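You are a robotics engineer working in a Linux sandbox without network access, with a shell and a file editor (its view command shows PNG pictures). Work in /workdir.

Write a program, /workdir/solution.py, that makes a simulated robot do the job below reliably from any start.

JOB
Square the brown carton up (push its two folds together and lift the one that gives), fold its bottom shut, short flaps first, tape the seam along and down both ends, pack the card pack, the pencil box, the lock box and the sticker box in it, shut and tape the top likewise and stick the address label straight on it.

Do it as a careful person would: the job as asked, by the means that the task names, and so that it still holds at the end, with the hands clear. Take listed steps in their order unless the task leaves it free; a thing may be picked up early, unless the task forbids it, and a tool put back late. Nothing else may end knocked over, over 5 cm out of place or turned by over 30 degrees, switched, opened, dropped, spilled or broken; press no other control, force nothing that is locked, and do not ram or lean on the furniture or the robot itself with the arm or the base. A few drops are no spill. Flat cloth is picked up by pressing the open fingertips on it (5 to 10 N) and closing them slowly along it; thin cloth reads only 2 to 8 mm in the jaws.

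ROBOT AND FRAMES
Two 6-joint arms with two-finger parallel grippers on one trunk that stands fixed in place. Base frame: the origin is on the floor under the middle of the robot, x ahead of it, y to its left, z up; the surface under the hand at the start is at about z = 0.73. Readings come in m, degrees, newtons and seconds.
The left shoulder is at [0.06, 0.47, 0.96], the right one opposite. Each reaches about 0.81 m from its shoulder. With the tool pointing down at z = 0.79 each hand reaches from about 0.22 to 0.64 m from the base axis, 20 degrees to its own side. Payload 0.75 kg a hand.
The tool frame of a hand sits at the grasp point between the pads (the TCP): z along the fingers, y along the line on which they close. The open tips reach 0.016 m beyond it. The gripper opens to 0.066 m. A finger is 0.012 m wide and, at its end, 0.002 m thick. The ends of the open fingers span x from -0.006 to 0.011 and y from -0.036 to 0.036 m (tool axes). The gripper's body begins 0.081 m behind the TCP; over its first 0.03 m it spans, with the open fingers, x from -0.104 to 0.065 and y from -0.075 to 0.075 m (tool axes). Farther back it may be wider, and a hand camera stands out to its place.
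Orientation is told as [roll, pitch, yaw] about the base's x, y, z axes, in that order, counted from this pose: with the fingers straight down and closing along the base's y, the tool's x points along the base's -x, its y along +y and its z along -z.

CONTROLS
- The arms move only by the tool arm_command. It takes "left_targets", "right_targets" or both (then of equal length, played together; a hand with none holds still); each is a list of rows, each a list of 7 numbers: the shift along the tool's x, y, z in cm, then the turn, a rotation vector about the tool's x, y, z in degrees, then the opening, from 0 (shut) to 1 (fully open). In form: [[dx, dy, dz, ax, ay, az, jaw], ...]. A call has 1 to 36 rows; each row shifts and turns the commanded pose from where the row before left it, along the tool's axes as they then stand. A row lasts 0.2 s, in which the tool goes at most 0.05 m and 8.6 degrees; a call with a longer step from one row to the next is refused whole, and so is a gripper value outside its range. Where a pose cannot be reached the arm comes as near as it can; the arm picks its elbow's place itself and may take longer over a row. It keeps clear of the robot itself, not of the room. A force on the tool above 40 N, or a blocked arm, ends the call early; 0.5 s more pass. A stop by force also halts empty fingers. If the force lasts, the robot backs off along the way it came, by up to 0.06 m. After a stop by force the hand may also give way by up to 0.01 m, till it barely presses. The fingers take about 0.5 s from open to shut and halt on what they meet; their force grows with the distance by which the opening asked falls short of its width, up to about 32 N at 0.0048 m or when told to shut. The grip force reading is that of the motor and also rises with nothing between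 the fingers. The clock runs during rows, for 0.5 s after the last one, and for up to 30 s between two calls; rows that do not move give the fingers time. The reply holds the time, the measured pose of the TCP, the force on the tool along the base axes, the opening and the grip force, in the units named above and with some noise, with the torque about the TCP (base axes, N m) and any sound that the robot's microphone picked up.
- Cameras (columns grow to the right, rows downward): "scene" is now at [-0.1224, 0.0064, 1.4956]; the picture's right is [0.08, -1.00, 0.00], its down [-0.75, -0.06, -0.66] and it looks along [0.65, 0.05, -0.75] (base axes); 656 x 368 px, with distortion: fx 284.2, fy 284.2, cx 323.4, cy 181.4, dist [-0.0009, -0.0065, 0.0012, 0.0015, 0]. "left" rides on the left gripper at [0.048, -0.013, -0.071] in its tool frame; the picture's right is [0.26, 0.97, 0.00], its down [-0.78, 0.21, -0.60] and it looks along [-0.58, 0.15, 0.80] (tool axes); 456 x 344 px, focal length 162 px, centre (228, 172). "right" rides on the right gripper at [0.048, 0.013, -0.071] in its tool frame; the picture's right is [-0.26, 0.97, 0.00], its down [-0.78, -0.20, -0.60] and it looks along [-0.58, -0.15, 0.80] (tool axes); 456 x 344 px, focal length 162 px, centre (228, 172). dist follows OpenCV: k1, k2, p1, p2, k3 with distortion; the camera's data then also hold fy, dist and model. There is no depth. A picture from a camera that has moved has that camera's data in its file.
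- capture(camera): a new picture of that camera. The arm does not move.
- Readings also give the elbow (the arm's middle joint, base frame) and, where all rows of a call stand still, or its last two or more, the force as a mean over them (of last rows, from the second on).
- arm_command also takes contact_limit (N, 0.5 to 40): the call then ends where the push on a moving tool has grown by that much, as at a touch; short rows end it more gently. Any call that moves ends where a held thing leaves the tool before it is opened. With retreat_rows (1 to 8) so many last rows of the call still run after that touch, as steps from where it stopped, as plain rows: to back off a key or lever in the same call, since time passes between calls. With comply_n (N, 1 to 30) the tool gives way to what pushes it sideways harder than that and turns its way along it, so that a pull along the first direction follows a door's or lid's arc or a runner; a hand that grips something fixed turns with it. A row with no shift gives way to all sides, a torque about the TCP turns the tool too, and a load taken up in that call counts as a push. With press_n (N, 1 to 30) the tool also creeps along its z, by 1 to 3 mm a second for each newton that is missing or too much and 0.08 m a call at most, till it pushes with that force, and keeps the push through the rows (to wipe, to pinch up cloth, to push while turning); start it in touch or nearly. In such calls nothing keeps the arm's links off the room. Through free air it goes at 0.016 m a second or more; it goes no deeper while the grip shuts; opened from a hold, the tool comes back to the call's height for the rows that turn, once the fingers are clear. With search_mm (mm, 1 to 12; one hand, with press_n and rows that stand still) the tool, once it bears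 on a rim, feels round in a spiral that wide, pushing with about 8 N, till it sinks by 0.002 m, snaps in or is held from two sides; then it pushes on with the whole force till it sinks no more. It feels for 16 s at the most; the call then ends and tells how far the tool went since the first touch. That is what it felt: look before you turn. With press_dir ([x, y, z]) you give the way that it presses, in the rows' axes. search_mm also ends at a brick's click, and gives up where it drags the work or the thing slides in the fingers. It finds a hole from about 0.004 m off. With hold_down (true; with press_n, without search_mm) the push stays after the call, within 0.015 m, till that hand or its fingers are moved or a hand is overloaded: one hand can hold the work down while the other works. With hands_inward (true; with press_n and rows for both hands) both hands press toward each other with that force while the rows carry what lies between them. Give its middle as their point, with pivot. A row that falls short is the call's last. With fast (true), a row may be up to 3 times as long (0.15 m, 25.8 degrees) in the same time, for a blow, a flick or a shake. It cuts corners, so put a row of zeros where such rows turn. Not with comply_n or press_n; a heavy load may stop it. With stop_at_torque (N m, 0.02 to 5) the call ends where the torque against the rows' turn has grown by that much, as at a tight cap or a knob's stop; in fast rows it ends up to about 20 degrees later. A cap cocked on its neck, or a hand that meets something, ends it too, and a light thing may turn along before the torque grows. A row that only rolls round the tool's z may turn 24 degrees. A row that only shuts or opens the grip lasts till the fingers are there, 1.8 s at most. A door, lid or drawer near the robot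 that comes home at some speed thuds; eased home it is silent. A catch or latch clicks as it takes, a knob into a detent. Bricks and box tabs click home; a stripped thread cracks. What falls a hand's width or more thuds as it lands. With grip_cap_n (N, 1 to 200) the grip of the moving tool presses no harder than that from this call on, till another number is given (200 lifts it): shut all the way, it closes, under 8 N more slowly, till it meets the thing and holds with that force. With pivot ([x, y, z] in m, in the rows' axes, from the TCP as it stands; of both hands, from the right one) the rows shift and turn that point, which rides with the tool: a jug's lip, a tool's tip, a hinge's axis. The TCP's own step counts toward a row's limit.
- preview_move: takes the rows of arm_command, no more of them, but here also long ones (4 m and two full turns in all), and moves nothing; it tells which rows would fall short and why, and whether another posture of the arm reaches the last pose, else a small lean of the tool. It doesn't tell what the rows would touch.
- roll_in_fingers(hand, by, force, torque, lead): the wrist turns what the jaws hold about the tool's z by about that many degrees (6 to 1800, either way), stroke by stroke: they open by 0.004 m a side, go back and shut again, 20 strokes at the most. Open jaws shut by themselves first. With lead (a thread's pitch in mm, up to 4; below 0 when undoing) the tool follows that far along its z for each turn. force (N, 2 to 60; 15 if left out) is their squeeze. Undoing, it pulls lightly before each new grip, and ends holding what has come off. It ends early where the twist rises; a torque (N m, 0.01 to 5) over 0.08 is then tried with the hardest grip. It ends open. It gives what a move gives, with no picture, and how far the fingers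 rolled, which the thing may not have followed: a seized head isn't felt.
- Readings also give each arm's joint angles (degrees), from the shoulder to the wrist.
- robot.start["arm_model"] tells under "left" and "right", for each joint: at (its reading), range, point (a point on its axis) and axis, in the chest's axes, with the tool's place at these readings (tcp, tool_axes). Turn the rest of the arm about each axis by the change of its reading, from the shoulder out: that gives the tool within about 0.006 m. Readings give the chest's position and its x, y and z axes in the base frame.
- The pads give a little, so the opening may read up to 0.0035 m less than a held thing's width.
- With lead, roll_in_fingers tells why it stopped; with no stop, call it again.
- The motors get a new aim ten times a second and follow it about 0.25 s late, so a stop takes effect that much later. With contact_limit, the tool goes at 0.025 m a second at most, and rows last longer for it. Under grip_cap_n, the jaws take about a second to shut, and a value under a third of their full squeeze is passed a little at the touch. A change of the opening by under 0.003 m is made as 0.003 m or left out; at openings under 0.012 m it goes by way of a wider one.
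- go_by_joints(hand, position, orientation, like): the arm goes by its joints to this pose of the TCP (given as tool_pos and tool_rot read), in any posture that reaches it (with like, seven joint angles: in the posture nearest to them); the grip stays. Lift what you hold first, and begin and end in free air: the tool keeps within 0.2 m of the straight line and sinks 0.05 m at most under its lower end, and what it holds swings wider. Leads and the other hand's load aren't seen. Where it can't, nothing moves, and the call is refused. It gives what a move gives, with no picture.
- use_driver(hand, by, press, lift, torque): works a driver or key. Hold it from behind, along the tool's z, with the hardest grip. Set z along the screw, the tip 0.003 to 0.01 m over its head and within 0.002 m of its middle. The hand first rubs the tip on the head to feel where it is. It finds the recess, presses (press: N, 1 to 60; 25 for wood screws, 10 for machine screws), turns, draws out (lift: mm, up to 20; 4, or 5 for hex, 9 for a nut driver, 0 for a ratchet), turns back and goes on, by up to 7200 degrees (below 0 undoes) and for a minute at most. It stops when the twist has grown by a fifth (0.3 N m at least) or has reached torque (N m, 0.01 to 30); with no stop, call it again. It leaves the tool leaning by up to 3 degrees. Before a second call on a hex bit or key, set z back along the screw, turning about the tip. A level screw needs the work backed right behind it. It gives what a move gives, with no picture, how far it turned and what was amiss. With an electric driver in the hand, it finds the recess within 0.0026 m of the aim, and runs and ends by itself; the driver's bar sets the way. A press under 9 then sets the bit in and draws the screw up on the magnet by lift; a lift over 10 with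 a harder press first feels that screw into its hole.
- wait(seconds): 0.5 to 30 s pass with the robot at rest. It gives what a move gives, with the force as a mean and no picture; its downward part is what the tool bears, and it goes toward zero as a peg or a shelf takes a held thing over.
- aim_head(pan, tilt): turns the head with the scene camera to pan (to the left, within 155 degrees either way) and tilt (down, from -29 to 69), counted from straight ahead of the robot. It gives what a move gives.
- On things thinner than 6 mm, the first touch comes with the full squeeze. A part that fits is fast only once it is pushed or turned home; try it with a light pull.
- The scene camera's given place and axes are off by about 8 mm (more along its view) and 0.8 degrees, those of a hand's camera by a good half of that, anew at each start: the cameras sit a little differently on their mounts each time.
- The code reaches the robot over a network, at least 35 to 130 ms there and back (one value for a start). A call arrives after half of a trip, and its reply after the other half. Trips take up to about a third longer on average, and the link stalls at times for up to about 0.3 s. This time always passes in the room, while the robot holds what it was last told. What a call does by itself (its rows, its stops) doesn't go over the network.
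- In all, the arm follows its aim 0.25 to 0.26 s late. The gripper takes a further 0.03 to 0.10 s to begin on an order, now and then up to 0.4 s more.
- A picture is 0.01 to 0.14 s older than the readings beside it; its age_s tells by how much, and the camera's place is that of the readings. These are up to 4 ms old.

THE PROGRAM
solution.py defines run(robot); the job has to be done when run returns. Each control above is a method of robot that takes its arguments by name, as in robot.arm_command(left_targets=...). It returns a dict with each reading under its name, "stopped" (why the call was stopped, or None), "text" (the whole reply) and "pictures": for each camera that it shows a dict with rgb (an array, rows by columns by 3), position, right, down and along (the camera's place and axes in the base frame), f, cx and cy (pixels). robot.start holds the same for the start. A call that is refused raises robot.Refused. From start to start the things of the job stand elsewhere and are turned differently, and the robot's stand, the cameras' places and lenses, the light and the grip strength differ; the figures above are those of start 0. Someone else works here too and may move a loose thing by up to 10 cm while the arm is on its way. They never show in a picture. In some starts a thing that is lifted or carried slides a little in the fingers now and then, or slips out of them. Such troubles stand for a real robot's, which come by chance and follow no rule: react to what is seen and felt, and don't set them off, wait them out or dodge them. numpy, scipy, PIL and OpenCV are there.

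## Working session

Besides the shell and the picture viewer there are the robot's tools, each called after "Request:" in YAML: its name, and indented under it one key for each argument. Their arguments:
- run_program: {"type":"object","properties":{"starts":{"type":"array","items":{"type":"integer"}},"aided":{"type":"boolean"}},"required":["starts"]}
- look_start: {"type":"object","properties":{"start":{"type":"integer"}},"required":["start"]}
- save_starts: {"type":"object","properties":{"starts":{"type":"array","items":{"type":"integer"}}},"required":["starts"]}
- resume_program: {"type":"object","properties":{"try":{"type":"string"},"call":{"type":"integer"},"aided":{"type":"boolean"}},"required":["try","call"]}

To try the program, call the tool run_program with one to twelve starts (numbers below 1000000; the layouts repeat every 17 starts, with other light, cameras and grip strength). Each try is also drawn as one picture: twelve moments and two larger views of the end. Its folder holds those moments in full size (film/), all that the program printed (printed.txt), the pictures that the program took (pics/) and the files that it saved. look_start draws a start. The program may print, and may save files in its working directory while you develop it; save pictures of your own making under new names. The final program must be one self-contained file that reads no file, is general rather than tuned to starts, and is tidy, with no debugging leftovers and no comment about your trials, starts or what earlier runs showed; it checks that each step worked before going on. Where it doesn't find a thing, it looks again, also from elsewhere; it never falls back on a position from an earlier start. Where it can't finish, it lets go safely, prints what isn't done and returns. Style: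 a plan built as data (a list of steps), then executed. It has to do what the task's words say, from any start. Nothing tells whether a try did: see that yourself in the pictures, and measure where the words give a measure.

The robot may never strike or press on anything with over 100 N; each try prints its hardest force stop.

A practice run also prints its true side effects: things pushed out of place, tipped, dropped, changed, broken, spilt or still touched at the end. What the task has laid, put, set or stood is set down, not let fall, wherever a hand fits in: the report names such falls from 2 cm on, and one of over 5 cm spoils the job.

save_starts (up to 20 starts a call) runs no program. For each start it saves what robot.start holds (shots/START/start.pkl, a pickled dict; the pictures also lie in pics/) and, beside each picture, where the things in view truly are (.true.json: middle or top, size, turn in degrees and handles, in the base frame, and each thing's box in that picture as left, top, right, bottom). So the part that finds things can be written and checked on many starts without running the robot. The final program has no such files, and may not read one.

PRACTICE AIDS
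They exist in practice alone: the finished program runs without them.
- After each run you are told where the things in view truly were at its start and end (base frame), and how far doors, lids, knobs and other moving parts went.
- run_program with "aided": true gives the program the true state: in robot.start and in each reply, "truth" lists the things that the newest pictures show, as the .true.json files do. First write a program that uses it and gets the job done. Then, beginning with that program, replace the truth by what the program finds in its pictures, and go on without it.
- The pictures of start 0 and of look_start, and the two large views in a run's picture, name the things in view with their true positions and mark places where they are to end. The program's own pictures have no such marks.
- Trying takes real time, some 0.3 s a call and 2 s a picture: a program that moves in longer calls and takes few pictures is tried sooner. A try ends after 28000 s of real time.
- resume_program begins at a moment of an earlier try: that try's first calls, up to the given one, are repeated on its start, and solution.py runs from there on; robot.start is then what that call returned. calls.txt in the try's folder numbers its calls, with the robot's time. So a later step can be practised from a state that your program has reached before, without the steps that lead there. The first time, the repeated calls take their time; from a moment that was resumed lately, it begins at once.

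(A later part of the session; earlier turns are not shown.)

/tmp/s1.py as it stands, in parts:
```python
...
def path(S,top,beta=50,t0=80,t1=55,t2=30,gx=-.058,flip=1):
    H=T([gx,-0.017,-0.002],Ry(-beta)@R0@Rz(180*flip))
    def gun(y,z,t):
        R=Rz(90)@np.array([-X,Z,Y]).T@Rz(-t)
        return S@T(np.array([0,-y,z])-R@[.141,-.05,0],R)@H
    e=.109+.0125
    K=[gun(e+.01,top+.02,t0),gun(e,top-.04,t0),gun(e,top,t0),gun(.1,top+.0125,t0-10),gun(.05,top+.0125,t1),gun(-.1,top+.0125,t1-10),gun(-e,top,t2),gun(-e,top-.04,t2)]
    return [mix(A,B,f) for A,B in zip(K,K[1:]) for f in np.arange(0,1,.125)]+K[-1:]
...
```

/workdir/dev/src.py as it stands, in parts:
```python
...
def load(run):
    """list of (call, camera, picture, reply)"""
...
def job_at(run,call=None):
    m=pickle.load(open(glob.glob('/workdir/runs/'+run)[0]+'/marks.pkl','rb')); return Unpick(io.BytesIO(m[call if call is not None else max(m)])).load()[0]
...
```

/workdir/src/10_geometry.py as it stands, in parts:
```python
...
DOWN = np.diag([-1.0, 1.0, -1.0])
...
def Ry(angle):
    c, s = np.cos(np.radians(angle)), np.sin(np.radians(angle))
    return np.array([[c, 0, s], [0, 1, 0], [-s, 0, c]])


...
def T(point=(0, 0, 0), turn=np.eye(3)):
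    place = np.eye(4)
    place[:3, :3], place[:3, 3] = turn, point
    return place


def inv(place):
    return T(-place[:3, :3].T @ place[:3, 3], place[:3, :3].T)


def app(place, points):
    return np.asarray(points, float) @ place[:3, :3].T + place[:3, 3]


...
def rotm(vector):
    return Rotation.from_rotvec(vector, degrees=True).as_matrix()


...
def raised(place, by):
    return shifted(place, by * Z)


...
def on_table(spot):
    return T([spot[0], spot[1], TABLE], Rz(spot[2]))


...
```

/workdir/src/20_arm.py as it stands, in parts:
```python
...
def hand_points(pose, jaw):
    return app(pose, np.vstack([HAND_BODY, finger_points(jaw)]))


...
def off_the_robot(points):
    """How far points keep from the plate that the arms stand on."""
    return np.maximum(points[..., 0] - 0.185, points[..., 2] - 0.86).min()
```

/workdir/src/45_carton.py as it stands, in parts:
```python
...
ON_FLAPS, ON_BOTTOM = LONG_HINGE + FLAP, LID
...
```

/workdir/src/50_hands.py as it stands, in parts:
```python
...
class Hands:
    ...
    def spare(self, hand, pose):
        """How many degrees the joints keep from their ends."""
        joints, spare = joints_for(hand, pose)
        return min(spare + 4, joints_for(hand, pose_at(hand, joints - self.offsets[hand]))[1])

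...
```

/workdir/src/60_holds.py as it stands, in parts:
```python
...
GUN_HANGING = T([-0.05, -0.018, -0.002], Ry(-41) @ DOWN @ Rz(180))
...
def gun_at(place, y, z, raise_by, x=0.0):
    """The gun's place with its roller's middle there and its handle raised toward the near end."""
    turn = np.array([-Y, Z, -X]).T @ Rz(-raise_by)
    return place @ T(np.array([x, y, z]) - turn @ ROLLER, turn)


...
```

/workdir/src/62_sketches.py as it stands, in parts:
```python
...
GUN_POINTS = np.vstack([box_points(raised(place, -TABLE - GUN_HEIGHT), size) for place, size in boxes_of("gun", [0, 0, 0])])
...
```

```bash
cd /workdir && cat dev/e40.py; sed -n '/^def pressing/,/^def /p' src/20_arm.py
```

```text
def body(b):
    b.pic('scene'); c=b.fresh['brown carton inside']; az=c['yaw']+180; print(c)
    D=T([*c['top'][:2],.73],Rz(az-33)); E=T([.385,-.04,.73],Rz(100)); F=T([.385,-.04,.73],Rz(95)); N=12
    def V(h,D,z,a,p,off=0,f=0):
        s=-SIDE[h]; R=aim(-s*X,Y*s); R=R if R[2,0]>0 else R@Rz(180)
        M=D@T([0,0,z],Rx(-a))@T([s*.102,0,0],Rz(-12))@tip([s*off,0,0],Ry(-s*p)@R)
        return loaded(b,h,M,D[:3,:3]@[s*f,0,0],(0,0,.016))
    def both(f,**k):
        b.move2(f('left'),f('right'),**k); d=app(b.at('left'),[0,0,.016])-app(b.at('right'),[0,0,.016]); print('   apart',np.linalg.norm(d).round(3),d[2].round(3)); return np.linalg.norm(d)
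    b.play({h:b.jpath(h,V(h,D,.24,0,25,.06)) for h in SIDE},{h:1 for h in SIDE},grip_cap_n=200); snap(b)
    both(lambda h:[V(h,D,.125,0,20,.045)],step=.02,tag='down')
    both(lambda h:[V(h,D,.124,0,20,.005)],step=.01,tag='in'); snap(b,'left','right','scene')
    d0=both(lambda h:[V(h,D,.124,0,20,0,N)],step=.008,tag='squeeze'); snap(b,'left','right','scene')
    d=both(lambda h:[V(h,mix(D,E,f*f),.124+.08*f,0,20*(1-f),0,N) for f in np.linspace(0,1,7)[1:]],step=.012,turn=5,tag='lift'); snap(b)
    if d<d0-.03: return
    for a0 in(0,60,120): d=both(lambda h:[V(h,E,.204,a,0,0,N) for a in np.arange(a0+6,a0+61,6)],turn=6.1,tag='roll'); snap(b)
    if d<d0-.03: return
    for f0 in(0,.5): both(lambda h:[V(h,mix(E,F,f),.204-.125*f,180,-25*f,0,N) for f in np.linspace(f0,f0+.5,5)[1:]],step=.012,turn=5,tag='lower'); snap(b)
    both(lambda h:[V(h,F,.044,180,-28,0,N)],step=.005,tag='down'); snap(b)
    both(lambda h:[V(h,F,.046,180,-28,0.02)],step=.008,tag='free'); snap(b)
    both(lambda h:[sh(V(h,F,.05,180,-30,0.05),[0,0,.03]),sh(V(h,F,.05,180,-30,0.07),[0,0,.15])],step=.02,tag='off'); snap(b)
def pressing(hand, pose, push, on_tool=(0, 0, 0.016)):
    """The aim that keeps the soft arm at this pose while it pushes with this force."""
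    joints, spare = joints_for(hand, pose)
    if spare < -3:
        return pose
    return pose_at(hand, joints + (JOINT_GIVE + JOINT_FLEX) * joint_torques(hand, joints, push, on_tool))


def finger_points(jaw):
```

```bash
cd /workdir && cat dev/e37.py dev/e38.py | cut -c1-330; grep -n "def \|^[A-Z_, ]* = " src/40_things.py src/30_vision.py | cut -c1-200; cat src/72_erect.py | head -30
```

```text
def body(b):
    def lab(*c):
        snap(b,*c); print('   ',{k:v for k,v in b.fresh.get('address label',{}).items() if k not in('name','box','size')},b.fresh.get('label feeder',{}).get('centre'),b.r.get('heard'),b.r['left_moment'])
    G=lambda p,yaw=0:Rz(yaw)@Ry(p)@aim(X,Z)
    t=b.truth['address label']; L=T(t['centre'],Rz(t['yaw']+90))
    P=lambda x,z=0,p=12,y=-.026:L@tip([x,y,z],G(p))
    b.swing('left',P(-.09,.05,20,0),jaw=.3); b.move('left',P(-.045,.011),step=.012)
    b.move('left',P(-.017,.011),step=.008); lab('left'); b.grip('left',0,grip_cap_n=200); lab('left')
    for x,y,z,p in((-.014,-.026,.022,25),(-.008,-.024,.030,40),(0,-.020,.038,55),(.008,-.014,.046,65),(.016,-.008,.055,70),(.024,0,.065,70),(.03,0,.09,70)):
        b.move('left',P(x,z,p,y),step=.003,turn=4); lab('left')
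    lab('scene')
def body(b):
    def lab(*c):
        snap(b,*c); print('   ',{k:v for k,v in b.fresh.get('address label',{}).items() if k not in('name','box','size')},b.r.get('heard'),b.r['left_moment'])
    S=T([.457,-.09,.90],Rz(-23))
    G=lambda p,yaw=0:Rz(yaw)@Ry(p)@aim(X,Z)
    P=lambda x,y,z,p=29:S@tip([x,y,z],G(p))
    b.move('left',sh(b.cmd['left'],[-.05,0,.1])); b.swing('left',P(-.03,.015,.06)); lab('left','scene')
    b.move('left',P(-.03,.015,.025),step=.008); lab('left','scene')
    touch(b,'left',[0,0,-.035],limit=4); lab('left','scene')
    t=b.fresh['address label']; c=np.array(t['centre']); c[2]=.9
    Q=lambda d:T(c,S[:3,:3])@tip(d,Rz(100)@Ry(-25)@R0)
    b.swing('right',sh(Q([0,0,.1]),[0,-.12,0]),jaw=0); b.swing('right',Q([.015,0,.04])); b.move('right',Q([.015,0,.02]),step=.01); touch(b,'right',[0,0,-.035],limit=8); lab('left','scene')
    b.grip('left',.15); lab('left')
    b.move('left',b.cmd['left']@T([0,0,-.015]),step=.003); lab('left')
    b.move('left',b.cmd['left']@T([0,0,-.04]),step=.005); lab('left')
    b.move('right',sh(b.cmd['right'],[0,0,.05]),step=.01); lab('left','right','scene')
src/40_things.py:4:ITEMS = {
src/40_things.py:10:RED = Colour(5, 16, 0.95)
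src/40_things.py:11:WHITE = Colour(0, 180, 0.0, 0.13, 0.25)
src/40_things.py:12:DARK = Colour(0, 180, 0.0, 0.2, -9.0, -0.3)
src/40_things.py:13:BROWN = Colour(47, 18, 0.22, 0.62)
src/40_things.py:14:FEEDER_SIZE, LABEL_SIZE, LABEL_HEIGHT, LABEL_AHEAD = (0.118, 0.12, 0.075), (0.06, 0.076), 0.076, 0.053
src/40_things.py:15:LEAFLET_SIZE = (0.19, 0.42, 0.28)
src/40_things.py:16:FLAT_SIZE, FLAT_MIDDLE = (0.244, 0.36, 0.013), T([0, -0.075, 0])
src/40_things.py:17:GUN_HEIGHT, ROLL, ROLL_RADIUS, HUB_RADIUS = 0.029, np.array([0.033, 0.007, 0]), 0.056, 0.038
src/40_things.py:18:HANDLE = T([-0.0905, -0.017, -0.015]), (0.125, 0.022, 0.03)
src/40_things.py:19:NO_FACES = np.zeros((0, 4, 3))
src/40_things.py:22:def plain(lines):
src/40_things.py:26:def outline(faces):
src/40_things.py:30:def joined(shapes):
src/40_things.py:34:def rectangle(place, size):
src/40_things.py:38:def box_shape(place, size):
src/40_things.py:46:def label_shape(place):
src/40_things.py:51:def feeder_shape(place):
src/40_things.py:56:def flat_shape(place):
src/40_things.py:65:def roll_shape(place):
src/40_things.py:72:def gun_shape(place):
src/40_things.py:76:def shape_of(name, spot):
src/40_things.py:86:def colour_map(views, colour, height):
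src/40_things.py:92:def blur(image, width):
src/40_things.py:96:def summits(merit, count):
src/40_things.py:102:def square_grid(half, spacing):
src/40_things.py:107:def matched(merit_on, width):
src/40_things.py:117:def pattern(lines=(), boxes=()):
src/40_things.py:128:def flat_guesses(views):
src/40_things.py:133:    def merit_on(points):
src/40_things.py:150:def gun_guesses(views):
src/40_things.py:156:def silhouette(views, masks, point, size, turns):
src/40_things.py:173:def find_feeder(views):
src/40_things.py:182:def find_item(views, name):
src/40_things.py:194:def spot_fit(views, name, guess, spread=(0.008, 0.008, 4)):
src/40_things.py:198:def find(views, name, last=None):
src/40_things.py:210:def largest_patch(mask):
src/40_things.py:217:def first_fall(light, shown):
src/40_things.py:224:def find_table(view):
src/40_things.py:237:def find_leaflet(view):
src/40_things.py:249:def boxes_of(name, spot):
src/30_vision.py:3:CELL = 0.004
src/30_vision.py:4:GRID = np.stack(np.meshgrid(np.arange(0.17, 0.87, CELL), np.arange(-0.76, 0.6, CELL), TABLE, indexing="ij"), -1)[:, :, 0]
src/30_vision.py:5:WOOD = np.array([0.0, 0.25, 0.27])
src/30_vision.py:9:def camera_place(picture):
src/30_vision.py:18:    def __init__(self, picture, place):
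src/30_vision.py:33:    def pixels(self, points, place=None):
src/30_vision.py:42:    def on_level(self, pixels, height):
src/30_vision.py:49:    def sample(self, image, pixels):
src/30_vision.py:55:    def plan(self, image, height, grid=GRID):
src/30_vision.py:59:    def wood_tones(self):
src/30_vision.py:66:    def painted(self, colour):
src/30_vision.py:73:    def uncover(self, points):
src/30_vision.py:80:    def edge_strength(self, ends, inside, reach):
src/30_vision.py:97:def covered(eye, points, faces):
src/30_vision.py:119:    def __init__(self, view, shape, place=None, length=14):
src/30_vision.py:139:    def points(self, edges):
src/30_vision.py:143:    def look(self, reach):
src/30_vision.py:146:    def shift(self, edges, place=None):
src/30_vision.py:151:    def nearest_edges(self):
src/30_vision.py:166:    def __init__(self, views, shape, guess, spread, places=None, start=None, rounds=3):
src/30_vision.py:176:    def cut(self):
src/30_vision.py:181:    def slopes(self, parts):
src/30_vision.py:182:        def shifts(values):
src/30_vision.py:189:    def search(self, narrow):
src/30_vision.py:213:    def refine(self):
# ---------------------------------------------------------------- opening the carton and standing it up

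def choose_spots(job):
    """Where the flat carton is squeezed, where it opens, where it is shut and taped, and where it is packed."""
    flat = job.spots["flat"]
    job.choose("opening", np.arange(0.39, 0.47, 0.02), np.arange(-0.24, -0.07, 0.02), (-10, 0, 10), lambda spot: 0.01 * spot[1])
    job.choose("working", np.arange(0.37, 0.44, 0.01), np.arange(-0.13, -0.04, 0.015), (45, 50, 55, 60))
    job.choose("packing", np.arange(0.34, 0.43, 0.01), np.arange(-0.04, 0.05, 0.01), (-31, -24, -17))
    job.choose("popping", flat[0] + np.arange(-7, 5) * 0.015, flat[1] + np.arange(-5, 9) * 0.015, (flat[2], -20, 0),
               lambda spot: 0.03 * np.linalg.norm((spot - flat)[:2]) + 0.008 * (spot[2] != flat[2]))


def slide_flat(job):
    """Draws the flat carton under the fingertips to where both hands can get at its folds."""
    hands = job.hands
    least = lambda spot: min(value for name, value in job.room_at(SKETCHES["popping"], spot).items() if name not in ITEMS)
    for _ in range(5):
        flat, goal = job.look_for("flat", *SIDE), job.chosen["popping"]
        if least(flat) > min(0.008, least(goal) - 0.004):
            job.chosen["popping"] = flat
            return
        turning = abs(goal[2] - flat[2]) > 6
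        way = [mix(on_table(flat), on_table(goal if turning else [*goal[:2], flat[2]]), share) for share in np.linspace(0, 1, 7)]
        grips = {}
        for hand in SIDE if turning else ["right"]:
            ys = {"left": (0.06, 0.02), "right": (-0.17, -0.2) if turning else (-0.09, -0.13, -0.17)}[hand]
            options = [tip([x, y, 0.011], Rz(turn) @ DOWN) for y in ys for x in (0, -0.08) for turn in (0, -45 * END[hand], -90 * END[hand])]
            grips[hand] = max(options, key=lambda grip: min(0.03, *(hands.clearance(hand, [raised(place @ grip, 0.03)], 1, ["flat"]) for place in way[::6])))
        hands.travel({hand: raised(way[0] @ grip, 0.035) for hand, grip in grips.items()}, {hand: 1 for hand in grips})
        push = lambda grip, k: 3 * unit((way[-1] @ grip - way[0] @ grip)[:3, 3]) * (k > 0) - 8 * Z
```

```bash
cd /workdir && sed -n '/^class View/,/^def outline/p' src/30_vision.py | head -90; sed -n '/^def label_shape/,/^def feeder/p' src/40_things.py | head -40
```

```text
class View:
    """A picture and where its camera stood; free marks what is not the robot, body what is neither wood nor card."""

    def __init__(self, picture, place):
        self.place, self.rgb = place, np.asarray(picture["rgb"])
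        self.focal = np.array([picture["f"], picture.get("fy", picture["f"])], float)
        self.centre = np.array([picture["cx"], picture["cy"]], float) - 0.5
        self.lens = np.array(picture.get("dist", np.zeros(5)), float)
        r, g, b = np.moveaxis(np.log(self.rgb.astype(np.float32) + 12), 2, 0)
        self.tones = np.dstack([(r + g + b) / 3, 1.5 * (r - g), 1.0 * (g - b)])
        soft = cv2.GaussianBlur(self.rgb, (0, 0), 1).astype(np.float32)
        top, low = soft.max(2), soft.min(2)
        robot = ((top < 100) & (top - low < 9 + 0.12 * top)).astype(np.uint8)
        robot = cv2.morphologyEx(robot, cv2.MORPH_OPEN, np.ones((5, 5), np.uint8))
        self.free = 1 - cv2.dilate(robot, np.ones((3, 3), np.uint8)).astype(np.float32)
        self.wood = self.wood_tones()
        self.body = np.clip(np.linalg.norm((self.tones - self.wood)[..., 1:], axis=2) / 0.1 - 1.1, 0, 1)

    def pixels(self, points, place=None):
        local = app(inv(self.place if place is None else place), points)
        x, y = np.moveaxis(local[..., :2] / np.maximum(local[..., 2:], 1e-3), -1, 0)
        k1, k2, p1, p2, k3 = self.lens
        r2 = np.minimum(x * x + y * y, 4)
        gain = 1 + r2 * (k1 + r2 * (k2 + r2 * k3))
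        bent = [x * gain + 2 * p1 * x * y + p2 * (r2 + 2 * x * x), y * gain + 2 * p2 * x * y + p1 * (r2 + 2 * y * y)]
        return np.stack(bent, -1) * self.focal + self.centre

    def on_level(self, pixels, height):
        """The points at this height that the pixels show."""
        matrix = np.array([[self.focal[0], 0, self.centre[0]], [0, self.focal[1], self.centre[1]], [0, 0, 1]])
        flat = cv2.undistortPoints(np.array(pixels, np.float64).reshape(-1, 1, 2), matrix, self.lens)[:, 0]
        rays = np.c_[flat, np.ones(len(flat))] @ self.place[:3, :3].T
        return self.place[:3, 3] + rays * ((height - self.place[2, 3]) / np.minimum(rays[:, 2:], -1e-3))

    def sample(self, image, pixels):
        grid = np.asarray(pixels, np.float32)
        flat = grid.reshape(-1, grid.shape[-2], 2)
        got = cv2.remap(image, flat, None, cv2.INTER_LINEAR, borderValue=0)
        return got.reshape(grid.shape[:-1] + image.shape[2:])

    def plan(self, image, height, grid=GRID):
        """The image as seen from above, if all in it lay at this height."""
        return self.sample(image, self.pixels(grid + (height - TABLE) * Z))

    def wood_tones(self):
        """The wood in the middle of the table is the measure of all colours."""
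        middle = GRID[30:112:2, 45:260:2]
        shown = self.plan(self.free, TABLE, middle) > 0.9
        tones = self.plan(self.tones, TABLE, middle)[shown] if shown.sum() > 200 else self.tones[self.free > 0]
        return np.median(tones, axis=0) if len(tones) else np.zeros(3, np.float32)

    def painted(self, colour):
        """1 where a pixel has this colour, else 0."""
        light, red, yellow = np.moveaxis(cv2.GaussianBlur(self.tones, (0, 0), 0.6) - self.wood + WOOD, 2, 0)
        depth, hue = np.hypot(red, yellow), np.degrees(np.arctan2(yellow, red))
        right = (np.abs(wrap(hue - colour.hue)) <= colour.width) & (depth >= colour.palest) & (depth < colour.deepest)
        return (right & (light > colour.darkest) & (light < colour.lightest)).astype(np.float32)

    def uncover(self, points):
        """Tells that what is dark between these points is not the robot."""
        if (app(inv(self.place), points)[:, 2] > 0.03).all():
            hull = cv2.convexHull(self.pixels(points).clip(-2000, 2000).astype(np.int32))
            cv2.fillConvexPoly(self.free, hull, 1.0)
            cv2.polylines(self.free, [hull], True, 1.0, 9)

    def edge_strength(self, ends, inside, reach):
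        """For each short line: how much of an edge or dark streak runs beside it, pixel by pixel, 0 to 1."""
        run = ends[:, 1] - ends[:, 0]
        normal = run[:, ::-1] * [-1, 1] / np.linalg.norm(run, axis=1, keepdims=True)
        along = ends[:, None, 0] + run[:, None] * np.linspace(0.05, 0.95, 10)[:, None]
        grid = along[:, :, None] + normal[:, None, None] * np.arange(-reach - 3, reach + 4)[:, None]
        tones = self.sample(self.tones, grid).mean(1)
        step = gaussian_filter1d(tones, 1.1, axis=1, order=1) * 1.1
        streak = gaussian_filter1d(tones[..., 0], 1.1, axis=1, order=2).clip(0) * 1.5
        energy = np.sqrt((step ** 2).sum(2) + streak ** 2)
        entering = gaussian_filter1d(self.sample(self.body, grid).mean(1), 1.5, axis=1, order=1) * inside[:, None]
        likely = np.where(inside[:, None] == 0, 1, np.clip(entering * 7, 0, 1))
        energy = np.where(inside[:, None] == 0, energy, np.linalg.norm(step * [0.4, 1, 1], axis=2))
        hidden = maximum_filter1d(1 - self.sample(self.free, grid).mean(1), 5, axis=1) > 0.05
        return normal, (likely * energy / (energy + 0.014))[:, 3:-3], hidden[:, 3:-3]


def covered(eye, points, faces):
    """Which points lie behind one of the faces (parallelograms), seen from the eye."""
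    if not len(faces):
        return np.zeros(len(points), bool)
    corner, u, v = faces[:, 0], faces[:, 1] - faces[:, 0], faces[:, 3] - faces[:, 0]
    normal = np.cross(u, v)
    rays = points - eye
    share = ((corner - eye) * normal).sum(1) / (rays @ normal.T + 1e-12)
def label_shape(place):
    corners = rectangle(place, LABEL_SIZE)
    return np.stack([np.roll(corners, -k, 0) for k in range(4)], 1), NO_FACES


def feeder_shape(place):
```

```bash
cd /workdir && sed -n 3,9p src/40_things.py && sed -n '/^def off_the_robot/,$p' src/20_arm.py && sed -n '/^def hand_points/,/^def forearm/p' src/20_arm.py | head -20; grep -h chosen runs/094*/log.txt runs/09[0-3]*/log.txt | tail -2; cat > /tmp/t1.py <<'E'
import sys; sys.path.insert(0,'/workdir/dev')
from src import *
job=job_at('094_start14',165); h=job.hands
print(job.chosen, job.carton, job.gun_home)
for spot in ([.37,-.1,45],[.38,-.1,55],[.40,-.1,55],[.40,-.1,65],[.42,-.1,55],[.42,-.1,65]):
    place=raised(on_table(spot),ON_BOTTOM); o=[]
    for z,t in((-.011,28),(-.011,33),(0,30),(.044,30)):
        p=gun_at(place,.1215,z,t)@T(GUN_HANGING[:3,3],rotm(Ry(-24)@Z*8)@GUN_HANGING[:3,:3])
        o.append(f"{off_the_robot(hand_points(p,.33))*1000:.0f}/{h.spare('right',p):.0f}")
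    for z,t in((-.011,82),(.07,78)):
        p=gun_at(place,-.13,z,t)@GUN_HANGING; o.append(f"far {h.spare('right',p):.0f}")
    print(spot,o)
E
python3 /tmp/t1.py
```

```text
Item = namedtuple("Item", "size colour")
ITEMS = {
    "card pack": Item((0.092, 0.056, 0.024), Colour(-4, 20, 0.18, 0.85)),
    "pencil box": Item((0.096, 0.046, 0.018), Colour(77, 14, 0.58)),
    "lock box": Item((0.062, 0.042, 0.032), Colour(219, 25, 0.25)),
    "sticker box": Item((0.054, 0.054, 0.028), Colour(147, 22, 0.25)),
}
def off_the_robot(points):
    """How far points keep from the plate that the arms stand on."""
    return np.maximum(points[..., 0] - 0.185, points[..., 2] - 0.86).min()


def hand_points(pose, jaw):
    return app(pose, np.vstack([HAND_BODY, finger_points(jaw)]))


def forearm_points(hand, joints):
{'opening': array([ 0.45, -0.14,  0.  ]), 'working': array([ 0.4, -0.1, 55. ]), 'packing': array([  0.42,   0.02, -24.  ]), 'popping': array([ 0.42 , -0.095, -1.792])} Carton(spot=array([ 0.406, -0.102, 61.817]), skew=np.float64(-0.9374705713787446), flaps=(90.0, 90.0, 90.0, 90.0), height=0.122, lying=False) [ 0.508 -0.476 10.85 ]
[0.37, -0.1, 45] ['-27/14', '-8/19', '-8/17', '36/21', 'far 1', 'far 14']
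[0.38, -0.1, 55] ['-27/25', '-8/30', '-8/29', '36/34', 'far 11', 'far 18']
[0.4, -0.1, 55] ['-27/26', '-8/30', '-8/29', '36/34', 'far 13', 'far 20']
[0.4, -0.1, 65] ['-27/35', '-8/40', '-8/38', '36/44', 'far 23', 'far 27']
[0.42, -0.1, 55] ['-27/26', '-8/31', '-8/29', '36/34', 'far 15', 'far 21']
[0.42, -0.1, 65] ['-27/35', '-8/40', '-8/39', '36/45', 'far 25', 'far 29']
```

```bash
cd /workdir && sed -n '/^HAND_BODY/,/^def /p' src/20_arm.py | head -12; cat > /tmp/t1.py <<'E'
import sys; sys.path.insert(0,'/workdir/dev')
from src import *
job=job_at('094_start14',165); h=job.hands
place=raised(on_table([.4,-.1,55]),ON_BOTTOM)
for t in (28,33):
    G=gun_at(place,.1215,-.011,t)
    p=G@T(GUN_HANGING[:3,3],rotm(Ry(-24)@Z*8)@GUN_HANGING[:3,:3])
    P=hand_points(p,.33); k=np.argsort(np.maximum(P[:,0]-.185,P[:,2]-.86))[:6]
    print(t,p[:3,3].round(3),p[:3,:3].round(2).tolist()); print(np.c_[P[k],app(inv(p),P[k])].round(3))
    Q=app(G,GUN_POINTS); print('gun',off_the_robot(Q))
import pickle,glob
for f in sorted(glob.glob('runs/*/log.pkl')):
    try: L=pickle.load(open(f,'rb'))
    except Exception: continue
    for it in L:
        if len(it)==3 and isinstance(it[2],dict):
            for k,v in it[2].items():
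                if 'out of reach' in k and 'body' in str(v):
                    hd=k.split()[0]; r=it[2]
                    pose=T(r[hd+'_tool_pos'],Rotation.from_euler('xyz',r[hd+'_tool_rot'],degrees=True).as_matrix()@DOWN)
                    P=hand_points(pose,r[hd+'_finger_gap']/.066); m=np.maximum(P[:,0]-.185,P[:,2]-.86); j=m.argmin()
                    print(f[5:16],hd,P[j].round(3),str(v)[:60])
E
python3 /tmp/t1.py
```

```text
HAND_BODY = np.array([[x, y, -depth] for x, half, depths in (
    (0.065, 0.03, (0.055, 0.09)), (0.04, 0.03, (0.055,)), (-0.104, 0.025, (0.089, 0.12)), (-0.082, 0.025, (0.089,)),
    (-0.06, 0.025, (0.089, 0.12)), (0.02, 0.075, (0.081, 0.111)), (-0.02, 0.075, (0.081, 0.111)), (0.03, 0.04, (0.081,)),
    (-0.03, 0.04, (0.081,)), (0.035, 0.035, (0.14, 0.17, 0.2)), (-0.035, 0.035, (0.14, 0.17, 0.2)))
    for y in (-half, 0, half) for depth in depths])


def shoulder(hand):
28 [0.176 0.059 0.886] [[0.22, -0.32, 0.92], [-0.95, 0.16, 0.28], [-0.23, -0.93, -0.27]]
[[ 0.081  0.03   0.833  0.02   0.075 -0.081]
 [ 0.054  0.021  0.841  0.02   0.075 -0.111]
 [ 0.073  0.068  0.842 -0.02   0.075 -0.081]
 [ 0.045  0.059  0.851 -0.02   0.075 -0.111]
 [ 0.13  -0.013  0.858  0.065  0.03  -0.055]
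 [ 0.124  0.011  0.863  0.04   0.03  -0.055]]
gun -0.009421594613394035
33 [0.185 0.053 0.899] [[0.2, -0.39, 0.9], [-0.93, 0.2, 0.29], [-0.29, -0.9, -0.32]]
[[ 0.087  0.026  0.852  0.02   0.075 -0.081]
 [ 0.06   0.017  0.861  0.02   0.075 -0.111]
 [ 0.079  0.063  0.863 -0.02   0.075 -0.081]
 [ 0.136 -0.018  0.87   0.065  0.03  -0.055]
 [ 0.052  0.055  0.873 -0.02   0.075 -0.111]
 [ 0.131  0.006  0.878  0.04   0.03  -0.055]]
gun 0.0008057561067834618
029_start12 right [ 0.157 -0.183  0.84 ] row 4 (row 4: the arm would meet the robot's body; short by 
031_start12 left [0.123 0.01  0.826] row 4 (row 4: the arm would meet the robot's body; short by 
031_start12 right [ 0.131 -0.196  0.83 ] row 4 (row 4: the arm would meet the robot's body; short by 
031_start12 left [0.124 0.011 0.826] row 1 (row 1: the arm would meet the robot's body; short by 
031_start12 right [ 0.131 -0.199  0.828] row 1 (row 1: the arm would meet the robot's body; short by 
032_start12 left [0.163 0.005 0.837] row 6 (row 6: the arm would meet the robot's body; short by 
```

```bash
cd /workdir && sed -n '/^def feeder_shape/,/^def flat_shape/p;/^def spot_fit/,/^def largest/p;/^def boxes_of/,$p' src/40_things.py; sed -n '/^class Fit/,$p' src/30_vision.py | head -24; sed -n '/^def stand_up/,$p' src/72_erect.py; cat dev/ed.py mk.sh
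```

```text
def feeder_shape(place):
    """The feeder; its x leads away from the label that sticks out of it."""
    return np.zeros((0, 4, 3)), box_shape(place, FEEDER_SIZE)[1]


def flat_shape(place):
def spot_fit(views, name, guess, spread=(0.008, 0.008, 4)):
    return Fit(views, lambda spot: shape_of(name, spot), guess, spread)


def find(views, name, last=None):
    """The spot of a thing wherever these views show it, or None; where it last was is looked at too."""
    if name == "feeder":
        return find_feeder(views)
    if name in ITEMS:
        spot = find_item(views, name)
        return spot if spot is None or len(views) == 1 else spot_fit(views, name, spot, (0.004, 0.004, 4)).values
    guesses = {"flat": flat_guesses, "gun": gun_guesses}[name](views) + ([] if last is None else [last])
    best = max((spot_fit(views, name, guess) for guess in guesses), key=lambda fit: fit.score ** 2 * fit.seen)
    return best.values if best.score > 0.5 and best.seen > 12 else None


def largest_patch(mask):
def boxes_of(name, spot):
    """Boxes that hold a thing on the table."""
    place = on_table(spot)
    if name == "gun":
        return [(place @ T(ROLL), (0.112, 0.066, 0.058)), (place @ T(ROLL), (0.066, 0.112, 0.058)), (place @ T(ROLL), (0.094, 0.094, 0.058)),
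                (place @ T([-0.09, -0.017, 0]), (0.127, 0.024, 0.046)), (place @ T([0.105, -0.04, 0]), (0.1, 0.046, 0.056))]
    if name == "feeder":
        return [(place, FEEDER_SIZE), (place @ T([-LABEL_AHEAD, 0, LABEL_HEIGHT - 0.003]), (*LABEL_SIZE, 0.004))]
    if name == "leaflet":
        return [(place, (*LEAFLET_SIZE[:2], 0.1)), (place, (0.12, LEAFLET_SIZE[1], 0.19)), (place, (0.06, *LEAFLET_SIZE[1:]))]
    return [(place @ FLAT_MIDDLE, FLAT_SIZE)] if name == "flat" else [(place, ITEMS[name].size)]


class Fit:
    """Numbers that lay a shape's edges on the edges seen in the views."""

    def __init__(self, views, shape, guess, spread, places=None, start=None, rounds=3):
        self.views, self.shape = views, shape
        self.places = places or (lambda values: [view.place for view in views])
        self.guess, self.spread = np.array(guess, float), np.array(spread, float)
        self.values, self.score, self.seen, self.doubt = self.guess if start is None else start, 0.0, 0, self.spread
        for narrow in (1.0, 0.35) if start is None else ():
            self.search(narrow)
        for _ in range(rounds):
            self.refine()

    def cut(self):
        shape = self.shape(self.values)
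        return [(k, pieces) for k, place in enumerate(self.places(self.values))
                for pieces in [Pieces(self.views[k], shape, place)] if len(pieces.edge)]

    def slopes(self, parts):
        def shifts(values):
            edges, places = self.shape(values)[0], self.places(values)
            return np.concatenate([pieces.shift(edges, places[k]) for k, pieces in parts])

        here = shifts(self.values)
def stand_up(job):
    """Lifts the open carton by its upper bottom flap, which swings it upright, and stands it on its top flaps."""
    hands, tube = job.hands, job.carton
    pinch = place_of(tube) @ roof_pinch(tube.skew)
    before = shifted(raised(pinch, -0.024), on_table(tube.spot)[:3, :3] @ [-0.03, 0, 0])
    hands.travel({"right": raised(before, 0.06)}, {"right": 1})
    hands.move({"right": [before, raised(pinch, -0.024)]}, step=0.012)
    hands.play({"right": [raised(pinch, z) for z in (-0.02, -0.016, -0.01, -0.005, 0, 0)]}, {"right": 0}, grip_cap_n=200)
    if not 0.001 < hands.gap("right") < 0.008:
        raise Trouble("the carton's flap is not between the fingers")
    standing = Carton(spot_of(on_table(job.chosen["working"]) @ STANDING), LYING_SKEW, OPEN, ON_FLAPS)
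    end = place_of(standing) @ roof_pinch(LYING_SKEW, 0)
    way = [T([*mix(pinch, end, along)[:2, 3], height], mix(pinch, end, turned)[:3, :3])
           for along, height, turned in ((0.05, 0.97, 0.13), (0.12, 1.01, 0.45), (0.3, 1.045, 0.8), (0.75, 1.02, 1.0), (1, 0.985, 1.03))]
    hands.move({"right": way}, step=0.015, turn=5)
    hands.move({"right": pressing("right", end, -3 * Z)}, step=0.005)
    hands.grip({"right": 0.6})
    hands.move({"right": backed(end, 0.06)}, step=0.02)
    job.note_carton(standing)
    hands.rest("right")
    if not job.see_carton(*SIDE, shift=0.015, skew=10):
        raise Trouble("the carton does not stand upright")


def sub(p,a,b):
    p='/workdir/'+p; s=open(p).read(); assert s.count(a)==1,(p,s.count(a),a); open(p,'w').write(s.replace(a,b))
def between(p,a,b,new):
    p='/workdir/'+p; s=open(p).read(); i=s.index(a); j=s.index(b,i) if b else len(s); open(p,'w').write(s[:i]+new+s[j:])
#!/bin/bash
cd /workdir; cat src/*.py dev/wrap.py "$@" > solution.py; python3 -m py_compile solution.py
```

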